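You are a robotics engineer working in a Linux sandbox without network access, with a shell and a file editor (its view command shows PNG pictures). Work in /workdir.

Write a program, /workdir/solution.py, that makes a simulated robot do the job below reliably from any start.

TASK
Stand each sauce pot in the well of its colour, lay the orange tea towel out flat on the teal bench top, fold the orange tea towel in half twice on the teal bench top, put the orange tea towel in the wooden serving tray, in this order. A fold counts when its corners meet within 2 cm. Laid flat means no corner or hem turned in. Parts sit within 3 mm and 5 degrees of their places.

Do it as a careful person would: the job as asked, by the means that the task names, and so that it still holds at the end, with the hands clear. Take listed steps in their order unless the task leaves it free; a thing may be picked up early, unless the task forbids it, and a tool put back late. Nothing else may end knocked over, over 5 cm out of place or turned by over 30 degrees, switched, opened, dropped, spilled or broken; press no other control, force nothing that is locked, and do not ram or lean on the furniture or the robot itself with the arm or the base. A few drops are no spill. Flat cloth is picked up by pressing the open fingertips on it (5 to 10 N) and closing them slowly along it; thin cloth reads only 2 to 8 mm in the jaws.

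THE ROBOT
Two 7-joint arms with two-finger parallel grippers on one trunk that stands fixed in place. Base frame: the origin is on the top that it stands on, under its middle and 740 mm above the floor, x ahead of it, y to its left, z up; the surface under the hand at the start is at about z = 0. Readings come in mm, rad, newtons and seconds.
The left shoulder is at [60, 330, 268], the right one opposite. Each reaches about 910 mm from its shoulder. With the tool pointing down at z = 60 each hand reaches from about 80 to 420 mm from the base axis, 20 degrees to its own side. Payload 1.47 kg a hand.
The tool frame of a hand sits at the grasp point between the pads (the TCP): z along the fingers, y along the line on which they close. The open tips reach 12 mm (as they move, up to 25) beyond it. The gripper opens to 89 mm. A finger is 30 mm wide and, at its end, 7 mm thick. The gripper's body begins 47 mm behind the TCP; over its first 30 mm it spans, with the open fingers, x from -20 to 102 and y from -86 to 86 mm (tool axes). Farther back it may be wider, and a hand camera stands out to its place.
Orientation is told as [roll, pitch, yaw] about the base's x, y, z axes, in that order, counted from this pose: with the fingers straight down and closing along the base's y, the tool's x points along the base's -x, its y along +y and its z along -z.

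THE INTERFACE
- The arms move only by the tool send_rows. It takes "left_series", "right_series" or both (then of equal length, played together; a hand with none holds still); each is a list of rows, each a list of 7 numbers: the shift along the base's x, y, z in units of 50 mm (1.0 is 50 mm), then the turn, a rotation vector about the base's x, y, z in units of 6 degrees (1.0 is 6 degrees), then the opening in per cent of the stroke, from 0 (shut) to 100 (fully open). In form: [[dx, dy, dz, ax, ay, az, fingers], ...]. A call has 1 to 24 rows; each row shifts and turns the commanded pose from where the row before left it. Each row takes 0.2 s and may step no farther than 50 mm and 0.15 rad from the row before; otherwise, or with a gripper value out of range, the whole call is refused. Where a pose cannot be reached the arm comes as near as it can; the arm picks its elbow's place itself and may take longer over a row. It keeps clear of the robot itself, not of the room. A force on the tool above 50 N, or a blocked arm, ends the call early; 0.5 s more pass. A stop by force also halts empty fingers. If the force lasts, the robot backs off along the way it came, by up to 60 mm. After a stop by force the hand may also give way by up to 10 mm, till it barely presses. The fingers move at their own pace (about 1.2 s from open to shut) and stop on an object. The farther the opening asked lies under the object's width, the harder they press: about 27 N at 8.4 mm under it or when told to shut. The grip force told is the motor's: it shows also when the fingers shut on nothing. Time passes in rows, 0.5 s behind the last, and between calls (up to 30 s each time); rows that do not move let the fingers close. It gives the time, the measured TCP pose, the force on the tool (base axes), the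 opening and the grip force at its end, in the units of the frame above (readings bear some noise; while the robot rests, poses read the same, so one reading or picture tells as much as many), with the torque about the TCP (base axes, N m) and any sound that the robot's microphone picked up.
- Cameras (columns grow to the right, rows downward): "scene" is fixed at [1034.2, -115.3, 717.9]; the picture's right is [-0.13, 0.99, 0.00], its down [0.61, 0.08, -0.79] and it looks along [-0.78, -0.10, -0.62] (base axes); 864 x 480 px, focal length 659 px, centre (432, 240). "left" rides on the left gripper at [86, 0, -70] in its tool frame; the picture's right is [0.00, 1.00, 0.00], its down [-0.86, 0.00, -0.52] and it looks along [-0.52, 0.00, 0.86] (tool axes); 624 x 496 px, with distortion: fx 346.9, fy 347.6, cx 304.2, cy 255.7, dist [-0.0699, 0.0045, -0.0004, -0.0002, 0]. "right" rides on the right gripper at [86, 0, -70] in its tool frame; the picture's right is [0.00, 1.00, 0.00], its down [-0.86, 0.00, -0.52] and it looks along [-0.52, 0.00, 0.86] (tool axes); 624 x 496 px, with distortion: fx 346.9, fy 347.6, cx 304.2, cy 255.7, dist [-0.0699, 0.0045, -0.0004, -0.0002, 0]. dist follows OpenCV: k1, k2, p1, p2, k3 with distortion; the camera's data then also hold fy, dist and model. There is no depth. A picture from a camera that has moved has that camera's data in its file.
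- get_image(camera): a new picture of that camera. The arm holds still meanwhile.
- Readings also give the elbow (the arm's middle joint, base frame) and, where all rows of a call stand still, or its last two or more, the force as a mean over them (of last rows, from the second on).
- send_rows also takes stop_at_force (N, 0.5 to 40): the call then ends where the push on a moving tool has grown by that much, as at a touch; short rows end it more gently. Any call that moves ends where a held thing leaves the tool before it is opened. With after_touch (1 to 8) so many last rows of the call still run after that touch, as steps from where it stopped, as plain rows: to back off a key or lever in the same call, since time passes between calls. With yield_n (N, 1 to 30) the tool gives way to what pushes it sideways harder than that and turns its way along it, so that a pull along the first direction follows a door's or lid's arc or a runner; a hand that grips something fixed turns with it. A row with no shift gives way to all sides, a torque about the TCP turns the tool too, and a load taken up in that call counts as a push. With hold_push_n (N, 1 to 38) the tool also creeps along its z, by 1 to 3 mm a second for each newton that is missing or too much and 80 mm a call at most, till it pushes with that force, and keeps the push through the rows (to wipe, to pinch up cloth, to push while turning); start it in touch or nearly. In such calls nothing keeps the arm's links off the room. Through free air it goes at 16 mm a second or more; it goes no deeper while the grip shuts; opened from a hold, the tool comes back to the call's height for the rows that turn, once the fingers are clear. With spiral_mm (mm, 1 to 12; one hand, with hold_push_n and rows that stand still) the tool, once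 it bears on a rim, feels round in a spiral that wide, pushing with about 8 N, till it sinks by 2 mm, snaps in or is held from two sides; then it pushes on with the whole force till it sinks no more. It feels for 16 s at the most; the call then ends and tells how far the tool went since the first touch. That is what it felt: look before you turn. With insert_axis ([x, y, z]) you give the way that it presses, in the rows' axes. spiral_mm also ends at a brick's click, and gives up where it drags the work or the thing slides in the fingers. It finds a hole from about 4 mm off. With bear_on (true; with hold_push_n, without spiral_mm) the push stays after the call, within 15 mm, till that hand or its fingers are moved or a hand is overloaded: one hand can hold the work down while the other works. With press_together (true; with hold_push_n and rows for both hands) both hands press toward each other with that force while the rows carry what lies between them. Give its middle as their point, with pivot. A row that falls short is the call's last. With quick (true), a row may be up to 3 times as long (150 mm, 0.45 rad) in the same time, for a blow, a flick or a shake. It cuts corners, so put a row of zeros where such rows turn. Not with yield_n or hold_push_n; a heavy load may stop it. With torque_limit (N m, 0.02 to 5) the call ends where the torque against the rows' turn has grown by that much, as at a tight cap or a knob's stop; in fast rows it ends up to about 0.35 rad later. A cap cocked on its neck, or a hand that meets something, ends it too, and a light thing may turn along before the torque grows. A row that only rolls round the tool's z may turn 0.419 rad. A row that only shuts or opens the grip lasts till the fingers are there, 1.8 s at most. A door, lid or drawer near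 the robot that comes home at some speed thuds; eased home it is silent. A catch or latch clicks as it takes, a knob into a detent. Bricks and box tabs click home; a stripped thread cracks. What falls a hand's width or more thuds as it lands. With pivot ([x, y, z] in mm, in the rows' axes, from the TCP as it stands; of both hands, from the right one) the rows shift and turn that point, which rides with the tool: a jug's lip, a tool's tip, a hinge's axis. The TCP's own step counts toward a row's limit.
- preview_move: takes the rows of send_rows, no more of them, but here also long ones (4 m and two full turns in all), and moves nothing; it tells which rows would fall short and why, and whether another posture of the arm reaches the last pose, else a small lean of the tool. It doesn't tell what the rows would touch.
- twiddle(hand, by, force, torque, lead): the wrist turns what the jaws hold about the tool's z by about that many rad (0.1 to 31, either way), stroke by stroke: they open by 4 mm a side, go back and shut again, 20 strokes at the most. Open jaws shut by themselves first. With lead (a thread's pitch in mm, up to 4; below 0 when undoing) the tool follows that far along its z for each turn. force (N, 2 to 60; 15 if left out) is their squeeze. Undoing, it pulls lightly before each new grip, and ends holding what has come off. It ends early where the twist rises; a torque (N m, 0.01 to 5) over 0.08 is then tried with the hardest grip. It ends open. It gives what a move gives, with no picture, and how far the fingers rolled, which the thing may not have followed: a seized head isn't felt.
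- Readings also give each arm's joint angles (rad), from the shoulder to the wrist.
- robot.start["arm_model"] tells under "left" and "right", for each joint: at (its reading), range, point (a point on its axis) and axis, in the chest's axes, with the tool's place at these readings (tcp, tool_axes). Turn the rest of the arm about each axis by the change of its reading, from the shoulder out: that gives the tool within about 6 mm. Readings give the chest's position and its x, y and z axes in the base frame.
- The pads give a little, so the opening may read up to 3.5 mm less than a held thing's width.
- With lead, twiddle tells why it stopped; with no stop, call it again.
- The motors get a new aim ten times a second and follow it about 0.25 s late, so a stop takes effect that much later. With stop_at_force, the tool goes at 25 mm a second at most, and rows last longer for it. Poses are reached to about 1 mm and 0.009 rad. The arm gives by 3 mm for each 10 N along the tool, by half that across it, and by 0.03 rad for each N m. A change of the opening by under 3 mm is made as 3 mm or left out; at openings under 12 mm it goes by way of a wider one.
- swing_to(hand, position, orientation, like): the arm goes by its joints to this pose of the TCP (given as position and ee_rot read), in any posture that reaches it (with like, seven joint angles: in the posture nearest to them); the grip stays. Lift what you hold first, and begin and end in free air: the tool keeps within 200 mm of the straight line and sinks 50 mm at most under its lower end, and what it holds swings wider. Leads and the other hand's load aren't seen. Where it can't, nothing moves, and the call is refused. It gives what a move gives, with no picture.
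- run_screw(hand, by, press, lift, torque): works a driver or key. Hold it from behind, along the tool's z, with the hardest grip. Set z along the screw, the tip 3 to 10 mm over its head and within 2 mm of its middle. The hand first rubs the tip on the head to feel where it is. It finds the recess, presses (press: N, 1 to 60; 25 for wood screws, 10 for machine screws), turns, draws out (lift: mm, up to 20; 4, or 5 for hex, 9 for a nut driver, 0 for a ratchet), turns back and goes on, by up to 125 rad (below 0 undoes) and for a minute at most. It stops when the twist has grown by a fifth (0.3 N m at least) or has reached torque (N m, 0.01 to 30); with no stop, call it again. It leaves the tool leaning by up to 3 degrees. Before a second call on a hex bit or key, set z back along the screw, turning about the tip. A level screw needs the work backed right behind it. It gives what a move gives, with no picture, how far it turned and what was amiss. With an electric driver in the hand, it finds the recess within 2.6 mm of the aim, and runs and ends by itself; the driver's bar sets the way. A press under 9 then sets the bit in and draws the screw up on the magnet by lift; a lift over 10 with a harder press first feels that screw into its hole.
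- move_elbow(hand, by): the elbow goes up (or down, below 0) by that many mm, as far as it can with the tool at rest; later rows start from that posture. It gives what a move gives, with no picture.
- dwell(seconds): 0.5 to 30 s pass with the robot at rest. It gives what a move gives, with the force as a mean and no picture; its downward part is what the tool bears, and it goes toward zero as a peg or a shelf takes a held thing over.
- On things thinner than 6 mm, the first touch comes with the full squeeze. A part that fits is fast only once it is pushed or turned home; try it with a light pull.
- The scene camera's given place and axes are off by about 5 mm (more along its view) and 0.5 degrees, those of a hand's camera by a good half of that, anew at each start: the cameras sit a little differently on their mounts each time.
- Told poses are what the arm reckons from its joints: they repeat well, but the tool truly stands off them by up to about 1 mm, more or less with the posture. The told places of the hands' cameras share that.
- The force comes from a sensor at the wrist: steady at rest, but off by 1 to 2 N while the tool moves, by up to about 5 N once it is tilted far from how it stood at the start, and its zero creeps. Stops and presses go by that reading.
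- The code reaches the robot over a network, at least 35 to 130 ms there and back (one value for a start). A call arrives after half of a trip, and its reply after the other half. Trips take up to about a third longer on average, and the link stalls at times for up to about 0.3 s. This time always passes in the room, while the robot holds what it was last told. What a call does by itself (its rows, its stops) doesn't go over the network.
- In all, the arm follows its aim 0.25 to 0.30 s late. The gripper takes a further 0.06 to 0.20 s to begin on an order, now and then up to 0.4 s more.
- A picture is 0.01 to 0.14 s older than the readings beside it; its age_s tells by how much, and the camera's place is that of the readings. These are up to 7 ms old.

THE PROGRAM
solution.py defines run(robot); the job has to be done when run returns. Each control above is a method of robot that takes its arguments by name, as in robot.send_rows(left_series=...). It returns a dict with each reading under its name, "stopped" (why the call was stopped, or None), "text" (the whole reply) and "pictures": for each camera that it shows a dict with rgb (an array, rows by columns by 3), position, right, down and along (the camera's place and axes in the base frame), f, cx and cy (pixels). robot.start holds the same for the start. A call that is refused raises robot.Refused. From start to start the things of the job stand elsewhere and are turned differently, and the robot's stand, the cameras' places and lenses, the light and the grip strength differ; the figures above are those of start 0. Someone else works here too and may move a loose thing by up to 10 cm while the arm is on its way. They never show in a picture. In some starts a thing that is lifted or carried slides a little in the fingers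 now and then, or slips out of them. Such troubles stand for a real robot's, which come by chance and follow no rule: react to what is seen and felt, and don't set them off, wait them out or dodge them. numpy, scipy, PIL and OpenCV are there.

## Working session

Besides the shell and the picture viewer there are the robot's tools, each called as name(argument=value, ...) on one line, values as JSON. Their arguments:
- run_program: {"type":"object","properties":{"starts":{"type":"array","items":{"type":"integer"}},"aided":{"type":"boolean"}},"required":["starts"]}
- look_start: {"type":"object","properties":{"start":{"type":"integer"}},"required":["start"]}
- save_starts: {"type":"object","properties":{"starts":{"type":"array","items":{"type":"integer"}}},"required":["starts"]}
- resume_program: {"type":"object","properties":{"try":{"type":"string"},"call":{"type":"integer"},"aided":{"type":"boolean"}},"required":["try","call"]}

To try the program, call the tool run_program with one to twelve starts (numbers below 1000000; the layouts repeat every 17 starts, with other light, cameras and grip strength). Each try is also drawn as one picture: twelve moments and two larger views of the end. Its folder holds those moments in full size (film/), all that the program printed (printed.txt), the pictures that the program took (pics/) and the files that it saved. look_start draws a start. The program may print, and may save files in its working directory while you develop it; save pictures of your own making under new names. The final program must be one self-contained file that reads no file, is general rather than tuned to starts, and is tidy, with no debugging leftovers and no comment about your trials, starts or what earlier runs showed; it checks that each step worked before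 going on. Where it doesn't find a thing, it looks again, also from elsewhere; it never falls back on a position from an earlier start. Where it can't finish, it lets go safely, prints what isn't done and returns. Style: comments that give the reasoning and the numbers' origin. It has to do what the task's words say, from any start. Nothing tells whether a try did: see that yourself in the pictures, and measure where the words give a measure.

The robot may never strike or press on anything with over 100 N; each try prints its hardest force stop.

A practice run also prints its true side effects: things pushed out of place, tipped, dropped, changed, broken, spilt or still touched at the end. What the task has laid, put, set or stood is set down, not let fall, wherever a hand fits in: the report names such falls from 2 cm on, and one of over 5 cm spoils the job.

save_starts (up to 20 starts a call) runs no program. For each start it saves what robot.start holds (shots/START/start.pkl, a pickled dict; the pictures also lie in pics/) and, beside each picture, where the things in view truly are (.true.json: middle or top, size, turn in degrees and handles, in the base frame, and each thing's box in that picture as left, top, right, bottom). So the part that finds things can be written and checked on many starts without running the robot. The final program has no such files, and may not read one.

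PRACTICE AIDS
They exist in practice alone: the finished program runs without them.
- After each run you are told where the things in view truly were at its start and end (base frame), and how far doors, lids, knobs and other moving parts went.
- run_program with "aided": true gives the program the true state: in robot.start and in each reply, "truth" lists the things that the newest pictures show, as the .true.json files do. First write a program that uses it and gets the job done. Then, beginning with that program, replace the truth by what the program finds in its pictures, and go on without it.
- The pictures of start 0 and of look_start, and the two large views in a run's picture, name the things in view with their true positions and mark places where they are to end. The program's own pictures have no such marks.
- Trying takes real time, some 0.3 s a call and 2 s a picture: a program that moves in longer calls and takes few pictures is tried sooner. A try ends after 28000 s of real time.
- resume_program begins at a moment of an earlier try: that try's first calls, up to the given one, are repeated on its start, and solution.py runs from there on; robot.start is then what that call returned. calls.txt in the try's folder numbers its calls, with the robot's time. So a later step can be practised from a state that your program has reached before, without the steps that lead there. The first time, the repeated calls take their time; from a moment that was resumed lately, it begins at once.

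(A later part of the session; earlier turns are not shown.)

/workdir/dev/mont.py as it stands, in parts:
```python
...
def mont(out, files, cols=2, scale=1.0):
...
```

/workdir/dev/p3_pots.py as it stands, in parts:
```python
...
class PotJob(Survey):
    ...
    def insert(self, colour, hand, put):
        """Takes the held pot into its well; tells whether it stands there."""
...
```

View /workdir/v/a.png

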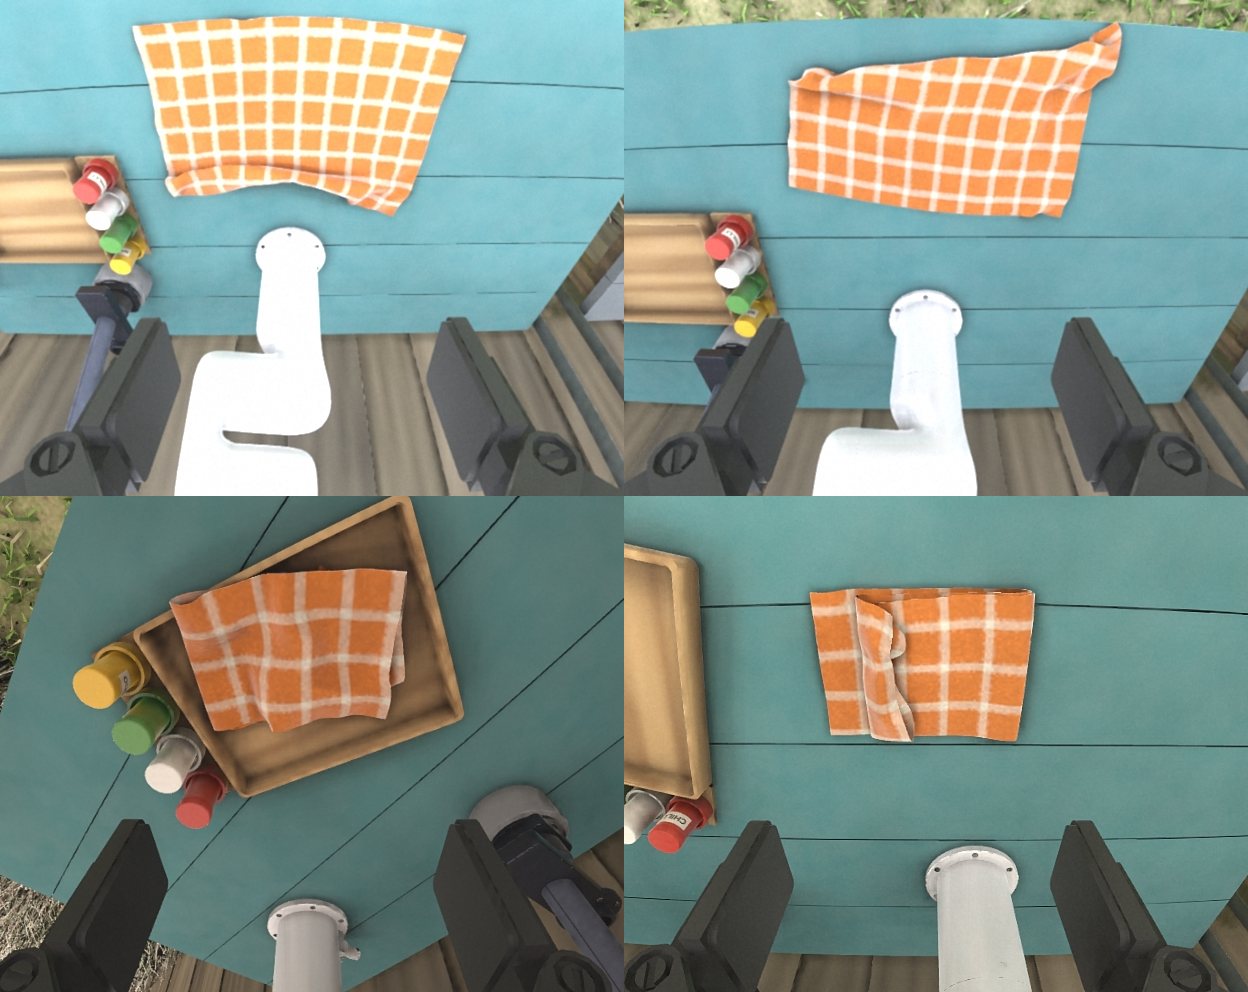

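```bash
cd /workdir; cat dev/p1_see.py dev/p2_room.py
```

```text
# ------------------------------------------------- finding the rigid things

# Sizes in mm, measured in the hand cameras' pictures.
POT_RADIUS, POT_HEIGHT = 17.3, 60.0
COLOURS = ("red", "white", "green", "yellow")
RIM_RADIUS, RIM_Z, WELL_PITCH = 21.0, 24.0, 48.0   # middle of the 4 mm wide rim
FLOOR_Z, WALL_Z = 6.0, 32.0                        # the tray's floor and wall top
BOX = np.array([194.0, 240.0])                     # the tray without the wells' shelf
ROW_OFFSET, SHELF_END = 156.0, 182.0               # wells and shelf, from the box's middle


class Grid:
    """Square cells on the bench; the rows run along x, the columns along y."""

    def __init__(self, low, high, cell):
        self.low, self.cell = np.array(low, float), cell
        self.xy = np.stack(np.meshgrid(*(np.arange(a, b, cell) for a, b in zip(low, high)),
                                       indexing="ij"), axis=-1)

    def index(self, xy):
        return (np.asarray(xy, float) - self.low) / self.cell

    def place(self, index):
        return self.low + np.asarray(index, float) * self.cell

    def share(self, views, material, z):
        """For each cell, the share of the views seeing it that show the material."""
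        shown, seen = 0.0, 0.3
        for view in views:
            shown = shown + view.sample(view.mask[material], at(self.xy, z))
            clear = view.mask[material] | ~(view.mask["dark"] | view.mask["white"])
            seen = seen + view.sample(clear, at(self.xy, z))
        return shown / seen


def square(middle, span):
    """Places 2 mm apart, up to `span` either way from the middle."""
    return Grid(middle - span, middle + span, 2.0).xy.reshape(-1, 2)


def outline(mask):
    """The outer contour of the mask's largest patch, as (column, row) points."""
    contours = cv2.findContours(mask.astype(np.uint8), cv2.RETR_EXTERNAL, cv2.CHAIN_APPROX_NONE)[0]
    return max(contours, key=cv2.contourArea)[:, 0] if contours else np.zeros((0, 2), np.int32)


def depth_in(polygon, points):
    """How far the points lie inside a convex, anticlockwise polygon; below 0 outside."""
    edges = np.roll(polygon, -1, axis=0) - polygon
    inward = left_of(edges / np.linalg.norm(edges, axis=1, keepdims=True))
    return (np.asarray(points)[..., :2] @ inward.T - (polygon * inward).sum(axis=1)).min(axis=-1)


def rectangle(middle, yaw, size):
    signs = np.array([[-1, -1], [1, -1], [1, 1], [-1, 1]]) / 2
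    return middle + signs * size @ direction([yaw, yaw + 90])


def find_bench(views):
    """The outline, anticlockwise, of as much of the bench top as the views show."""
    grid = Grid((-400, -1100), (800, 1100), 4.0)
    teal = ndimage.binary_closing(grid.share(views, "teal", 0.0) > 0.45, iterations=2)
    points = outline(ndimage.binary_opening(teal, iterations=3))
    if len(points) < 200:
        return None
    hull = cv2.convexHull(grid.place(points[:, ::-1]).astype(np.float32))
    return cv2.approxPolyDP(hull, 4.0, True)[:, 0].astype(float)


class Tray:
    """The middle of the tray's box and the direction from there to the row of wells."""

    def __init__(self, middle, yaw):
        self.middle, self.yaw = np.array(middle, float), float(yaw)

    @cached_property
    def wells(self):
        along = WELL_PITCH * (np.arange(4)[:, None] - 1.5) * direction(self.yaw - 90)
        return self.middle + ROW_OFFSET * direction(self.yaw) + along

    @cached_property
    def box(self):
        return rectangle(self.middle, self.yaw, BOX[::-1])

    @cached_property
    def footprint(self):
        middle = self.middle + (SHELF_END - BOX[1] / 2) / 2 * direction(self.yaw)
        return rectangle(middle, self.yaw, np.array([SHELF_END + BOX[1] / 2, BOX[0]]))

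    def pattern(self, xy):
        """Weights for the points: wood on the box but not around it, colour on the wells."""
        local = (xy - self.middle) @ direction([self.yaw, self.yaw + 90]).T
        beyond = (np.abs(local) - BOX[::-1] / 2 + 2).max(axis=-1)
        wells = np.linalg.norm(xy[..., None, :] - self.wells, axis=-1).min(axis=-1) < RIM_RADIUS + 2
        inside = (beyond < 0) & (beyond > -22)
        around = (beyond > 0) & (beyond < 22) & (local[..., 0] < BOX[1] / 2)
        return inside / inside.sum() - around / around.sum(), wells / wells.sum()


def find_tray(views, bench):
    """Matches the tray's pattern over the whole bench, first coarsely in its turn."""
    grid = Grid(bench.min(axis=0), bench.max(axis=0), 3.0)
    wood = grid.share(views, "wood", WALL_Z / 2)
    tint = sum(grid.share(views, colour, RIM_Z) for colour in ("red", "green", "yellow"))
    patch = Grid((-210, -210), (211, 211), grid.cell).xy

    def match(yaw):
        weights = Tray((0, 0), yaw).pattern(patch)
        score = sum(signal.correlate(image, w, "same", "fft") for image, w in zip((wood, tint), weights))
        return score.max(), yaw, np.unravel_index(score.argmax(), score.shape)

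    coarse = max(map(match, np.arange(0.0, 360.0, 8.0)))[1]
    score, yaw, index = max(map(match, coarse + np.arange(-5.0, 5.5, 1.0)))
    return Tray(grid.place(index), yaw) if score > 0.55 else None


def rim_score(view, places):
    """A well's rim is a ring that is brighter than what lies just in and outside it."""
    bright = view.colour.max(axis=2)
    ring = direction(np.arange(0.0, 360.0, 7.5))
    inner, rim, outer = (view.sample(bright, at(places[:, None] + (RIM_RADIUS + d) * ring, RIM_Z))
                         for d in (-3.5, 0.0, 3.5))
    return np.minimum(rim - inner, rim - outer).clip(-0.03, 0.1).mean(axis=1)


def find_rims(view, tray):
    """The four rims' middles and scores (0.1 for a whole rim) near the tray's place.
    The row is fitted as a whole first, so that no rim is taken for its neighbour."""
    def row(yaw):
        spread = Tray((0, 0), yaw).wells - Tray((0, 0), yaw).wells.mean(axis=0)
        place, score = climb(lambda p: sum(rim_score(view, p + s) for s in spread),
                             tray.wells.mean(axis=0), 12.0)
        return score, place + spread

    guess = max((row(tray.yaw + d) for d in (-3, -1.5, 0, 1.5, 3)), key=lambda r: r[0])[1]
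    places, scores = zip(*(climb(lambda p: rim_score(view, p), g, 2.4) for g in guess))
    return np.array(places), np.array(scores)


def tray_from_rims(rims):
    yaw = heading((np.arange(4) - 1.5) @ rims) + 90
    return Tray(rims.mean(axis=0) - ROW_OFFSET * direction(yaw), yaw)


def rim_votes(view, rims):
    """For each rim, the share of it that shows each of the colours."""
    points = at(rims[:, None] + RIM_RADIUS * direction(np.arange(0.0, 360.0, 10.0)), RIM_Z)
    return np.array([view.sample(view.mask[c], points).mean(axis=1) for c in COLOURS]).T


def fit_mount(sightings, z, shape, guess):
    """How far a hand camera sits off its told place, from (view, places) of the same
    marks at height z, seen with the hand turned several ways. `shape` gives the marks'
    places from a few unknowns, which are returned too, as is the misfit in mm. The
    stated errors, 3 mm and 0.3 degrees, are the prior; a mark is found to 0.3 mm."""
    pixels = [(view.picture, view.project(at(places, z))) for view, places in sightings]

    def misfit(x):
        off = [(View(picture, x[:6]).on_level(u, z) - shape(x[6:])) / 0.3 for picture, u in pixels]
        return np.r_[np.ravel(off), x[:3] / 3.0, x[3:6] / 0.3]

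    fit = optimize.least_squares(misfit, np.r_[np.zeros(6), guess], loss="soft_l1")
    return fit.x[:6], fit.x[6:], 0.3 * float(np.std(fit.fun[:-6]))


def pot_outline(view, places, foot, grow):
    """Points on the outline of upright pots as this camera sees them, `grow` mm
    outside it: first 19 round the far half of the lid, then 8 down the sides."""
    away = places - view.origin[:2]
    turn = np.r_[np.linspace(-90, 90, 19), [90] * 4, [-90] * 4]
    height = np.r_[[POT_HEIGHT] * 19, [20, 30, 40, 50] * 2]
    outward = direction(np.degrees(np.arctan2(away[:, 1:], away[:, :1])) + turn)
    return at(places[:, None] + (POT_RADIUS + grow) * outward, foot + height)


def pot_score(view, colour, places, foot):
    """Near 1 where the lid and the sides have the colour and the surroundings have not."""
    lid = at(places[:, None] + np.r_[[[0, 0]], 11 * direction(np.arange(0.0, 360.0, 45.0))],
             foot + POT_HEIGHT)
    own, body = view.mask[colour], view.mask[colour] | view.mask["white"]   # white labels
    inside = view.sample(body, pot_outline(view, places, foot, -5.0)).mean(axis=1)
    outside = view.sample(own, pot_outline(view, places, foot, 5.0)).mean(axis=1)
    return np.minimum(view.sample(own, lid).mean(axis=1), inside) - outside


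def find_pot(view, colour, region, foot=0.0):
    """The best (score, place) for an upright pot among the points of `region`."""
    lid = view.sample(view.mask[colour], at(region, foot + POT_HEIGHT))
    places = region[lid > 0.5]
    if not len(places):
        return 0.0, None
    scores = pot_score(view, colour, places, foot)

    def contrast(p):
        inner, outer = (view.sample(view.colour, pot_outline(view, p, foot, g)) for g in (-0.9, 0.9))
        return np.linalg.norm(inner - outer, axis=2).clip(0, 0.35).mean(axis=1)

    best = places[scores > scores.max() - 0.02]
    best = best[np.linalg.norm(best - places[scores.argmax()], axis=1) < 10].mean(axis=0)
    return float(scores.max()), climb(contrast, best, 4.0)[0]


def pot_drop(view, place, foot):
    """How far a held pot has slid down: where the far edge of its lid and the near
    edge of its foot both show best."""
    away = direction(heading(place - view.origin[:2]) + np.linspace(-50, 50, 15))

    def edges(drop):
        contrast = 1.0
        for outward, z in ((away, foot + POT_HEIGHT - drop), (-away, foot - drop)):
            inner, outer = (view.sample(view.colour, at(place + (POT_RADIUS + g) * outward, z)) for g in (-1.5, 1.5))
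            contrast *= np.linalg.norm(inner - outer, axis=1).clip(0, 0.25).mean()
        return contrast * (1 - abs(drop) / 60)

    return max(np.arange(-4.0, 25.0, 0.5), key=edges)


# ------------------------------------------------- keeping clear of the room

# The fence stands about 205 mm behind the origin. Poses are chosen so that an upright
# elbow stays before the first x; no move is made that takes it past the second.
REAR_PLANNED, REAR_NEVER = -135.0, -180.0


def tip_length(gap):
    """How far the fingertips reach beyond the TCP. The fingers swing on 55 mm links:
    12 mm when open and at most 25, as the interface says."""
    return np.sqrt(55.0 ** 2 - (35.5 - (STROKE - gap) / 2) ** 2) - 30.0


def elbow_rear(x, sideways):
    """The rearmost x of the elbow's housing, which reaches 60 mm round the joint and
    120 mm along its axis; `sideways` is that axis' x."""
    return x - 60.0 - 60.0 * np.abs(sideways)


def hand_points(gap):
    """Points on the outside of the hand, in its tool frame."""
    tip, half = tip_length(gap), gap / 2
    blocks = [((-15, 0, 15), (half, half + 8), (tip, tip - 20)),       # pads
              ((-15, 15), (half + 20,), (tip - 42,)),                  # finger roots
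              ((-20, 20), (half + 42,), (-47, -77)),                   # knuckles
              ((70, 86, 102), (0, 20), (-47, -90)),                    # camera
              ((-38, 38), (0, 55), (-80, -150)),                       # body
              ((-70,), (20,), (-85, -130)),                            # box on its back
              ((-45, 45), (25,), (-200, -260)), ((0,), (50,), (-200, -260))]   # wrist
    points = np.array([p for block in blocks for p in itertools.product(*block)], float)
    return np.r_[points, points * [1, -1, 1]]


class Room(Arms):
    """The arms together with what is known of the bench and the things on it."""

    def __init__(self, robot):
        super().__init__(robot)
        self.bench, self.tray, self.heap = None, None, []
        self.pots = {}                                        # colour: (place, height of its foot)
        self.load = dict.fromkeys(HANDS, np.zeros((0, 3)))    # a held pot, in the tool frame

    def posts(self, without=()):
        """Upright cylinders to keep off, as rows of x, y, radius, bottom, top."""
        posts = [(0, 0, 52, 0, 60), (20, 0, 40, 55, 112), (-70, 0, 40, 55, 112),
                 (-15, 0, 28, 0, 900)]                        # the mast between the arms
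        for x, y, _ in self.shoulder.values():
            posts += [(x, y, 64, 0, 14), (x, y, 48, 0, 200), (x, y, 78, 190, 330)]
        posts += [(*place, POT_RADIUS, 0, foot + POT_HEIGHT)
                  for colour, (place, foot) in self.pots.items() if colour not in without]
        return np.array(posts + ([] if "towel" in without else self.heap), float)

    def room_at(self, points, without=()):
        """The least distance from the points to the posts and the tray."""
        posts, z = self.posts(without), points[:, 2:]
        aside = np.linalg.norm(points[:, None, :2] - posts[:, :2], axis=2) - posts[:, 2]
        room = np.max([aside, z - posts[:, 4], posts[:, 3] - z], axis=0).min()
        for shape, top in ((self.tray.footprint, RIM_Z), (self.tray.box, WALL_Z)) if self.tray else ():
            room = min(room, np.maximum(-depth_in(shape, points), z[:, 0] - top).min())
        return float(room)

    def clearance(self, pose, gap, without=()):
        return self.room_at(pose.p + hand_points(gap) @ pose.axes.T, without)

    def wrist(self, hand, pose):
        """The wrist joint as seen from the shoulder. It lies 247 mm behind the TCP and
        76 mm to the side, in the upright plane of the arm (arm_model)."""
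        along = pose.axes[:, 2]
        flange = pose.p - 247.0 * along - self.shoulder[hand]
        return flange + 76.0 * unit(np.cross(np.cross(UP, flange), along))

    def stretch(self, hand, pose):
        return float(np.linalg.norm(self.wrist(hand, pose)))

    def rear(self, hand, pose):
        """How far back the elbow reaches when it stands over the line from shoulder to
        wrist; the upper arm is 298 mm long and the forearm 351 mm (arm_model)."""
        wrist = self.wrist(hand, pose)
        span, level = np.linalg.norm(wrist), np.linalg.norm(wrist[:2])
        opened = np.arccos(np.clip((298.0 ** 2 + span ** 2 - 351.0 ** 2) / (2 * 298.0 * span), -1, 1))
        out = 298.0 * np.cos(np.arctan2(wrist[2], level) + opened)
        return elbow_rear(self.shoulder[hand][0] + out * wrist[0] / level, wrist[1] / level)

    def in_reach(self, hand, pose):
        """The arm spans 134 to 648 mm. Folded up, or with its wrist over its own foot, it
        pushes its elbow back toward the fence. The robot keeps a wrist 180 mm from the
        other arm's shoulder."""
        wrist = self.wrist(hand, pose)
        return (160 < np.linalg.norm(wrist) < 628 and wrist[:2] @ direction(self.bearing(hand, pose.p)) > 60
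                and abs(self.twist(hand, pose)) < 155 and self.rear(hand, pose) > REAR_PLANNED
                and dist((pose.p - 200 * pose.axes[:, 2])[:2], self.shoulder[other(hand)][:2]) > 190)

    def route(self, hand, start, goal, z=0.0, near=190.0):
        """Way points on an arc round the hand's own shoulder, at the height z or more:
        a straight line might pass too near the arm's foot."""
        ends = [np.array([dist(p.p[:2], self.shoulder[hand][:2]), self.bearing(hand, p.p),
                          self.twist(hand, p), max(p.p[2], z), *p.lean]) for p in (start, goal)]
        legs = max(1 if near < 200 else 2, int(np.ceil(abs(ends[1][1] - ends[0][1]) / 28.0)))
        way = []
        for k in range(legs + 1):
            radius, bearing, twist, height, *lean = ends[0] + (ends[1] - ends[0]) * k / legs
            radius = max(radius, near) if 0 < k < legs else radius
            place = self.shoulder[hand][:2] + radius * direction(bearing)
            way.append(Pose(at(place, height), bearing + 180 + twist, lean))
        return way[0 if start.p[2] < z - 3 else 1:] + ([goal] if goal.p[2] < z else [])

    def along(self, hand, start, way):
        """Poses every 30 mm or 15 degrees along the way points."""
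        poses = []
        for a, b in zip([start] + way, way):
            a, b = self.unwound(hand, a), self.unwound(hand, b)
            count = int(max(dist(a.p, b.p) / 30, abs(a.yaw - b.yaw) / 15)) + 2
            poses += [a.toward(b, s) for s in np.linspace(0, 1, count)[1:]]
        return poses

    def clear_route(self, hand, start, goal, gap, load, without=()):
        """The lowest route on which the hand, and the tool-frame points of its `load`,
        keep 12 mm off everything, or as much as they have at its ends; else None."""
        points = np.r_[hand_points(gap), load]

        def room(pose):
            return self.room_at(pose.p + points @ pose.axes.T, without)

        need = min(12.0, room(start) - 1, room(goal) - 1)
        back = min(REAR_PLANNED, self.rear(hand, start), self.rear(hand, goal)) - 12
        for z, near in itertools.product((0.0, 115.0, 150.0, 190.0, 260.0), (190.0, 280.0, 380.0)):
            way = self.route(hand, start, goal, z, near)
            if all(room(p) > need and self.rear(hand, p) > back for p in self.along(hand, start, way)):
                return way
        return None

    def foresee(self, hand, joints, poses):
        """For the arm following the poses from these joints: how far back its elbow
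        reaches at each, and a cost that is under 1.5 where the elbow stays upright, off
        the fence and every joint off its stop."""
        chain = self.chain[hand]
        track = chain.follow(joints, poses)
        points, axes = (np.array(part) for part in zip(*(chain.state(q)[:2] for q in track)))
        rear = elbow_rear(points[:, 3, 0], axes[:, 3, 0])
        elbow, wrist = (points[:, k, :2] - points[0, 0, :2] for k in (3, 5))
        aside = (elbow * left_of(wrist)).sum(axis=1) / np.linalg.norm(wrist, axis=1)
        spare = np.minimum(track - chain.range[:, 0], chain.range[:, 1] - track).min(axis=1)
        cost = ((np.maximum(REAR_PLANNED - rear, 0) / 15) ** 2 + (aside / 100) ** 2
                + (track[:, 2] / 1.2) ** 2 + (np.maximum(0.15 - spare, 0) / 0.06) ** 2)
        return rear, float(cost.max())

    def prepare(self, hand, way):
        """Where the hand is in free air, swivels the elbow to the posture from which the
        arm follows the way best. Returns the cost that is left."""
        here = self.pose(hand)
        poses = self.along(hand, here, way)
        body = here.p + np.r_[hand_points(self.gap[hand]), self.load[hand]] @ here.axes.T
        room = min(self.room_at(body), body[:, 2].min(), 50.0)
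        for _ in range(3):
            cost = self.foresee(hand, self.joints(hand), poses)[1]
            if cost < 1.5 or room < 20:
                break
            options = [(self.foresee(hand, q, poses)[1], q) for q in self.chain[hand].swivels(self.joints(hand), room / 2)]
            least, like = min(options, key=lambda o: o[0], default=(cost, None))
            if least > cost - 0.6 or not self.swing(hand, here, like):
                break
            LOG("   swivel", hand, cost, least, self.off(hand, here))
            cost = least
        return cost

    def move(self, paths, step=48.0, **options):
        for hand, path in paths.items():
            poses = self.along(hand, self.pose(hand), [path] if isinstance(path, Pose) else list(path))
            rear = self.foresee(hand, self.joints(hand), poses)[0]
            if rear.min() < min(REAR_NEVER, rear[0] - 3):
                LOG("   FENCE", hand, rear[0], rear.min(), poses[0].p, poses[-1].p)
                return "the elbow would meet the fence"
        return super().move(paths, step, **options)

    def travel(self, hand, goal, step=48.0, without=()):
        """Takes the hand to the goal if there is a way; tells whether it got there. A way
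        that no one posture serves is taken leg by leg."""
        if self.off(hand, goal) < 2:
            return True
        way = self.clear_route(hand, self.pose(hand), goal, self.gap[hand], self.load[hand], without)
        if way is None:
            return False
        legs = [way] if self.prepare(hand, way) < 2.5 else [[pose] for pose in way]
        for leg in legs:
            if len(legs) > 1:
                self.prepare(hand, leg)
            if not self.reaches({hand: leg}) or self.move({hand: leg}, step):
                return False
        return self.off(hand, goal) < 8

    def rest_pose(self, hand):
        """High up on the hand's own side, out of the other hand's way and view."""
        bearing = 48.0 * np.sign(self.shoulder[hand][1])
        return Pose(at(self.shoulder[hand][:2] + 400 * direction(bearing), 380), bearing + 180)

    def park(self, hand):
        goal = self.rest_pose(hand)
        if self.off(hand, goal) > 15 and not self.travel(hand, goal):
            here = self.pose(hand)
            self.move({hand: here.moved(-80 * here.axes[:, 2])})
            self.swing(hand, goal)

    def viewpoint(self, hand, target, distance, twist, lean=0.0):
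        """A pose whose camera has the target at that distance, 18 degrees off the
        fingers' direction: in the upper part of the picture, clear of the fingers."""
        pose = Pose(np.zeros(3), self.bearing(hand, target) + 180 + twist, (lean, 0))
        sight = np.array([86.0, 0, -70]) + distance * np.array([-0.31, 0, 0.95])
        return pose.to(target - pose.axes @ sight)

    def look_at(self, hand, target, distance, twists=(0, 50, -50, 100, -100)):
        """A picture of the target from the first viewpoint that the hand can take."""
        for lean, twist in itertools.product((0, 20, -20, -40), twists):
            pose = self.viewpoint(hand, target, distance, twist, lean)
            if (self.in_reach(hand, pose) and self.clearance(pose, self.gap[hand]) > 10
                    and self.travel(hand, pose)):
                return self.look(hand)
        return None

    def nearer_hand(self, place):
        return min(HANDS, key=lambda h: dist(place[:2], self.shoulder[h][:2]))


def other(hand):
    return HANDS[1 - HANDS.index(hand)]
```

```bash
cd /workdir; cat > /tmp/q.py <<'E'
import sys; sys.path.insert(0,'/workdir/dev')
from o1 import *
ims=[cv2.resize(cv2.imread('/workdir/runs/031_start'+f+'_right.png')[0:260,110:510],None,fx=1.25,fy=1.25,interpolation=cv2.INTER_CUBIC) for f in ['38/pics/348','38/pics/373','35/pics/409','35/pics/458','35/pics/482','45/pics/476','41/pics/386','34/pics/516','34/pics/559']]
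mont('/workdir/v/a.png',ims,3)
E
python3 /tmp/q.py; grep -A3 "lay " runs/031_start38/log.txt | grep -E "scene|pic" | cut -c1-220 | tail -4;  grep -A3 "lay " runs/031_start35/log.txt | grep -E "scene|pic" | cut -c1-220 | tail -8
```

```text
  scene 300 {23 [[271,-575,1],[262,-184,1],[467,-192,19],[477,-567,3]] 0.77}
  pic #54 right t 510 (0.808 ([409,-375] 90 [402,249]) [247,210] [400,246] [9.2,0.9,3.0,5.3] 1) {21 [[292,-572,1],[296,-178,1],[501,-189,20],[531,-568,2]] 0.81}
  scene 324 {29 [[303,-579,12],[278,-186,3],[489,-177,10],[500,-567,3]] 0.79}
  pic #58 right t 552 (0.898 ([357,-370] 93.1 [403,274]) [375,245] [399,272] [1.1,2.7,14.5,13.6] 1) {17 [[233,-571,1],[225,-209,1],[476,-168,10],[501,-562,5]] 0.91}
  scene 359 {26 [[494,-45,1],[494,-432,7],[294,-432,11],[297,-49,5]] 0.74}
  pic #62 right t 607 (0.759 ([350,-225] 92.2 [406,256]) [384,210] [399,254] [1.9,9.2,0.6,18.8] 1) {28 [[441,-22,1],[482,-411,7],[233,-421,4],[242,-56,15]] 0.77}
  scene 383 {21 [[439,-70,6],[450,-430,1],[249,-461,3],[237,-69,8]] 0.73}
  pic #66 right t 650 (0.832 ([373,-262] 92.9 [403,272]) [370,213] [402,270] [24.3,9.5,3.0,6.0] 1) {33 [[496,-61,1],[503,-416,3],[266,-467,4],[233,-74,8]] 0.85}
  scene 407 {23 [[486,-54,1],[493,-444,3],[299,-455,12],[277,-68,8]] 0.77}
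  pic #70 right t 695 (0.838 ([363,-259] 91.8 [399,277]) [370,215] [392,275] [1.1,6.9,14.3,5.2] 1) {20 [[491,-61,1],[475,-453,3],[236,-434,1],[224,-84,9]] 0.84}
  scene 431 {26 [[441,-66,11],[443,-419,26],[253,-465,2],[235,-73,8]] 0.75}
  pic #74 right t 740 (0.846 ([365,-261] 92.3 [404,262]) [374,241] [401,248] [17.1,10.3,6.1,8.4] 1) {23 [[481,-58,1],[501,-424,6],[251,-464,3],[246,-71,8]] 0.86}
```

View /workdir/v/a.png

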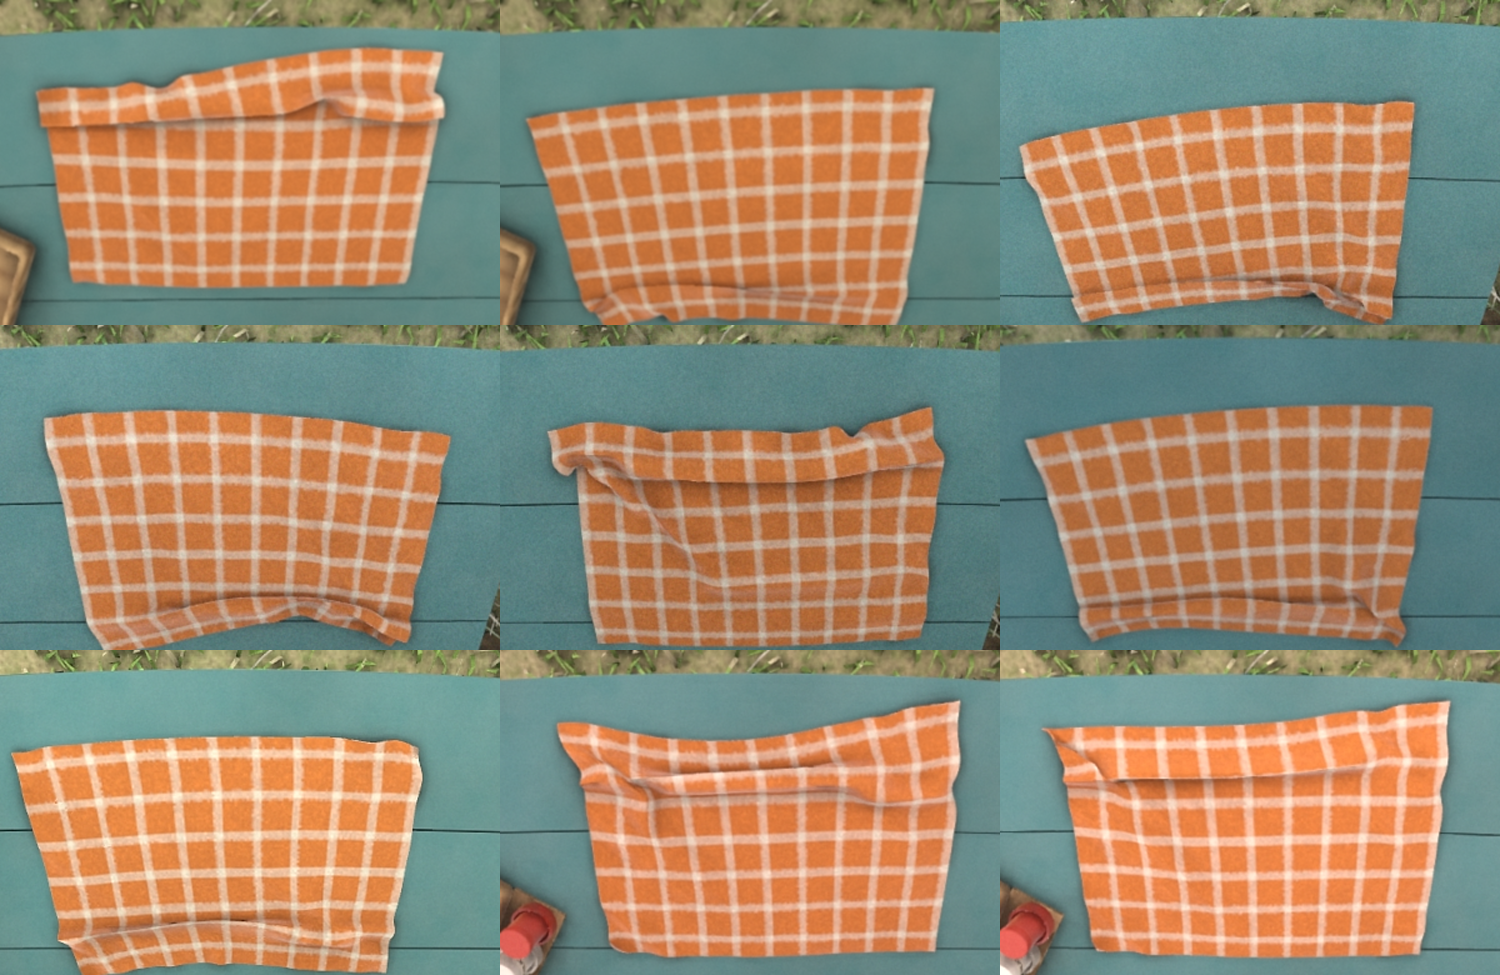

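```bash
cd /workdir; cat dev/rs.py dev/xl.py dev/b.sh; tail -5 dev/x1.py; grep -n "STATE\|^area" runs/031_start41/log.txt | tail -12
```

```text
"""rs.py extra.py TRY:TIME ... : builds solution.py for resuming; prints the call numbers"""
import sys,re,json,pickle,os
S={}
for a in sys.argv[2:]:
    run,t=a.split(':'); t=float(t)
    C=[l.split() for l in open(f'/workdir/runs/{run}/calls.txt') if l[0].isdigit()]
    c=[x for x in C if float(x[1])<=t+.5][-1]
    k=int(run.split('start')[1].split('_')[0]); st={'mount':{}}
    src=run
    if not any(l.startswith('survey') for l in open(f'/workdir/runs/{run}/log.txt')): src='017_start%d'%k
    for l in open(f'/workdir/runs/{src}/log.txt'):
        if l.startswith('mount'): st['mount'][l.split()[2]]=json.loads(re.search(r'\[.*?\]',l).group())
        if l.startswith('survey'):
            st['bench']=json.loads(re.search(r'\[\[.*?\]\]',l).group()); m=re.search(r'\]\] \((\[.*?\]) ([-0-9.]+)\)',l)
            if m: st['tray']=(json.loads(m.group(1)),float(m.group(2)))
        if l.startswith('area'): st['middle']=json.loads(re.search(r'\[.*?\]',l).group())
    st['k']=k; S[float(c[1])]=st; print(run,c)
p=pickle.load(open('/workdir/shots/0/start.pkl','rb'))
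open('/tmp/extra.py','w').write('STATES=%r\nMODEL=%r\n'%(S,{k:p[k] for k in('arm_model','chest position')})+'''
def resumed(robot):
    t = robot.start['time']; st = STATES[min(STATES, key=lambda s: abs(s - t))]
    for k, v in MODEL.items(): robot.start.setdefault(k, v)
    j = Dbg(robot); j.aided = True; j.k = st['k']
    j.bench = np.array(st['bench'], float); j.tray = Tray(*st['tray'])
    for h, m in st['mount'].items(): j.mount[h] = np.array(m)
    j.gap = {h: 0.0 if j.opening(h) < 14 else j.opening(h) for h in HANDS}
    if 'middle' in st:
        j.well_colours = list(COLOURS); j.pots = {c: (w, FLOOR_Z) for c, w in j.wells.items()}
        j.heap = [(*st['middle'], 0, 0, 0)]; j.choose_sides()
    return j
def guarded(robot, f):
    j = resumed(robot)
    try: f(j)
    except GiveUp as e: LOG('GIVEUP', e); print('GIVEUP', e)
    except Exception: LOG(_tb.format_exc()); print(_tb.format_exc()[-300:])
'''+open(sys.argv[1]).read())
os.system('sh /workdir/dev/b.sh /tmp/extra.py')
def tr(j, tag):
    seen = j.see_towel(); t = truth(j, 'towel'); C = np.array(t['own_corners'])
    LOG('RES', tag, '#%d' % j.pics, C, np.linalg.norm((C - np.roll(C, 1, 0))[:, :2], axis=1), t['lies_open'], t['top_z'], seen.box[2], seen.gaps, j.now['time'])
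    return seen, C
def hem(seen, way):
    R = rectangle(*seen.box); R = R[np.argsort(-way * R[:, 0])[:2]]
    return R[np.argsort(R[:, 1])]
def rub(j, moves, push=4., n=6, gap=8.):
    """moves: hand -> (spot, shift, yaw)"""
    for h, (p, s, y) in moves.items():
        j.gap[h] = gap
        j.travel(h, j.tips_at(h, at(p, 60), y, gap))
    j.go({h: [(at(p, 5), y)] for h, (p, s, y) in moves.items()}, 20.)
    j.send({h: [[0.] * 6 + [j.percent(h)]] * 5 + [[*at(s, 0) / 50 / n, 0, 0, 0, j.percent(h)]] * n for h, (p, s, y) in moves.items()}, hold_push_n=push)
    j.lift(list(moves), 85., 40.)
def smooth(j, seen, way, run=50., push=4.):
    a, b = hem(seen, way); e = unit(b - a); out = left_of(e) * np.sign(left_of(e)[0] * way)
    rub(j, {j.lead: (a + 24 * e - 16 * out, run * out - 6 * e, j.yaw), j.aid: (b - 24 * e - 16 * out, run * out + 6 * e, j.yaw)}, push)
def close(j, h, p, yaw, lean=0):
    j.gap[h] = STROKE
    pose = j.viewpoint(h, at(p, 2), 150, wrap(yaw - j.bearing(h, p) - 180), lean)
    j.travel(h, pose); j.look(h); LOG('close', '#%d' % j.pics)
def pin(j, hand, place, yaw, gap, push=7., tilt=0., n=4, z=10., slide=0., wait=5):
    """tilt: degrees about tool x; slide: mm along closing line (left of yaw) while closing"""
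    j.gap[hand] = gap
    p0 = j.pinch_pose(hand, place, yaw, gap)
    s = 1 if abs(wrap(p0.yaw - yaw)) < 90 else -1
    pose = Pose(np.zeros(3), p0.yaw, (p0.lean[0], s * tilt))
    pose = pose.to(at(place, z + abs(np.sin(np.radians(tilt))) * gap / 2) - tip_length(gap) * pose.axes[:, 2])
    j.travel(hand, pose.moved(65 * UP)); j.move({hand: pose}, 20.)
    gaps = np.r_[[gap] * wait, np.linspace(gap, 0, n + 1)[1:]]
    d = at(direction(yaw + 90) * slide / n / 50, 0)
    j.send({hand: [[*(d * (k >= wait)), 0., 0., 0., 100 * g / STROKE] for k, g in enumerate(gaps.tolist())]}, hold_push_n=push)
    j.gap[hand] = 0.
    LOG('pin', hand, np.array(place), yaw, gap, push, tilt, slide, '->', j.tips(hand), j.opening(hand), j.now['time'])
def corners(j, tag=''):
    j.look('scene'); t = truth(j, 'towel'); LOG('C', tag, '#%d' % j.pics, np.array(t['own_corners']), [j.opening(h) for h in HANDS]); return np.array(t['own_corners'])
def fold_end(j, hand, end, far, gap=40., inn=14., slide=20., stroke=45., zrel=9., back=34., push=7.):
    way = unit(far - end); L = dist(end, far)
    yaw = heading(way) + 90
    pin(j, hand, end + inn * way, yaw, gap, push, 0., slide=-slide)
    yaw = j.pose(hand).yaw; p = j.tips(hand)[:2]; q = far - back * way; R = dist(p, q) / 2; m = (p + q) / 2
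    arc = [(at(m - R * np.cos(a) * way, zrel + 0.75 * R * np.sin(a)), yaw) for a in np.radians(np.arange(20., 181., 20.))]
    j.go({hand: arc[:2]}, 20.); corners(j, 'up')
    j.go({hand: arc[2:7]}, 25.); corners(j, 'over')
    j.go({hand: arc[7:]}, 14.); corners(j, 'down')
    j.grip({hand: 32.}); corners(j, 'open')
    j.release([hand], stroke * way)
    return way
def fold2(j, hand, end, far, back=56., gap=40., inn=14.):
    way = unit(far - end); yaw = heading(way) + 90
    pin(j, hand, end + inn * way, yaw, gap, 7., 0., slide=-gap / 2)
    yaw = j.pose(hand).yaw; p = j.tips(hand)[:2]; q = far - back * way; R = dist(p, q) / 2; m = (p + q) / 2
    j.go({hand: [(at(m - R * np.cos(a) * way, 16 + 0.75 * R * np.sin(a)), yaw) for a in np.radians(np.arange(20., 181., 20.))]}, 25.)
    corners(j, "pre"); j.grip({hand: 44.}); corners(j, "open"); j.release([hand], gap=44.)
    return way
def by_crease(j, hand, seen, out, gap=50., inn=18., push=7., end=None, stroke=0., zrel=12.):
    mid, yaw, size = seen.box
    ax = max(direction([yaw, yaw + 90, yaw + 180, yaw + 270]), key=lambda d: d @ out)
    edge = mid + ax * ((seen.points - mid) @ ax).max()
    LOG('crease', edge, ax)
    pin(j, hand, edge - inn * ax, heading(ax) - 90, gap, push, 0., slide=-gap / 2, z=14.)
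    yaw = j.pose(hand).yaw; p = j.tips(hand)[:2]
    j.go({hand: [(at(p - 40 * ax, 90), yaw), (at(p - 150 * ax, 215), yaw)]}, 25.); corners(j, 'hang')
    j.go({hand: [(at(p - 170 * ax, 185), yaw), (at(p + 20 * ax, zrel), yaw)]}, 16.); corners(j, 'down')
    j.release([hand], stroke * ax, gap=44.)
    j.last_seen = mid + 20 * ax
def hem_lay(j, seen, side, way, end_in, hem_in, gap=40., slide=0., zrel=14., open_to=50., tilt=0.):
    a, b = hem(seen, side); e = unit(b - a); out = left_of(e) * np.sign(left_of(e)[0] * side)
    for h, p, d in ((j.lead, a + end_in * e, e), (j.aid, b - end_in * e, e)):
        s = np.sign(left_of(d) @ out)
        pin(j, h, p - hem_in * out, heading(d), gap, 7., -s * tilt, slide=-s * slide)
    global ZREL
    j.lay_path = lambda m, w, short=0.: [np.r_[p[:2], max(p[2], zrel)] for p in ClothHands.lay_path(m, w, short)]
    ok = j.spread(way)
    j.release(HANDS, gap=open_to)
    return tr(j, (ok, side, way, end_in, hem_in, gap, slide, zrel))[0]
def carry(j, out, hang, tilt=4., gap=50., shift=0., hand='right', inn=18.):
    seen = j.see_from('right', j.last_seen, 260., z=8.)
    mid, yaw, size = seen.box
    ax = max(direction([yaw, yaw + 90, yaw + 180, yaw + 270]), key=lambda d: d @ out)
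    edge = mid + ax * ((seen.points - mid) @ ax).max()
    s = 1 if abs(j.twist(hand, Pose(at(mid, 0), heading(ax) + 90))) < 110 else -1
    # outward is to the right of the yaw when s = 1
    pin(j, hand, edge - inn * ax, heading(ax) + s * 90, gap, 7., s * tilt, slide=s * gap / 2, z=12.)
    yaw = j.pose(hand).yaw; p = j.tips(hand)[:2]; q = p + shift * ax
    j.go({hand: [(at(p - 30 * ax, 80), yaw), (at(p - .8 * hang * ax, hang + 50), yaw)]}, 25.); corners(j, 'hang')
    j.go({hand: [(at(q - (hang + 25) * ax, hang + 22), yaw), (at(q, 16), yaw)]}, 16.)
    j.release([hand], gap=50.)
    j.last_seen = mid + shift * ax
cd /workdir; cat dev/p0_core.py dev/p1_see.py dev/p1t_see.py dev/p2_room.py dev/p3_pots.py dev/p4_towel.py dev/dbg.py "$@" > solution.py; python3 -c "import ast;ast.parse(open(\"solution.py\").read())"; date
        j.go({hand: [(at(p - 50 * ax, 100), yaw)]}, 25.); corners(j, 'peel')
        j.go({hand: [(at(p - 3 * ax, 16), yaw)]}, 16.)
        j.release([hand], gap=56.)
    seen = j.see_from('right', j.last_seen, 260., z=8.)
def run(robot): guarded(robot, exp)
79:STATE -1 371
105:STATE -1 498
115:STATE -1 539
119:STATE -1 558
122:STATE 0 575
125:STATE 1 602
128:STATE 2 621
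132:STATE 2 643
136:STATE 2 664
141:STATE 2 685
149:STATE -1 754
157:STATE -1 781
```

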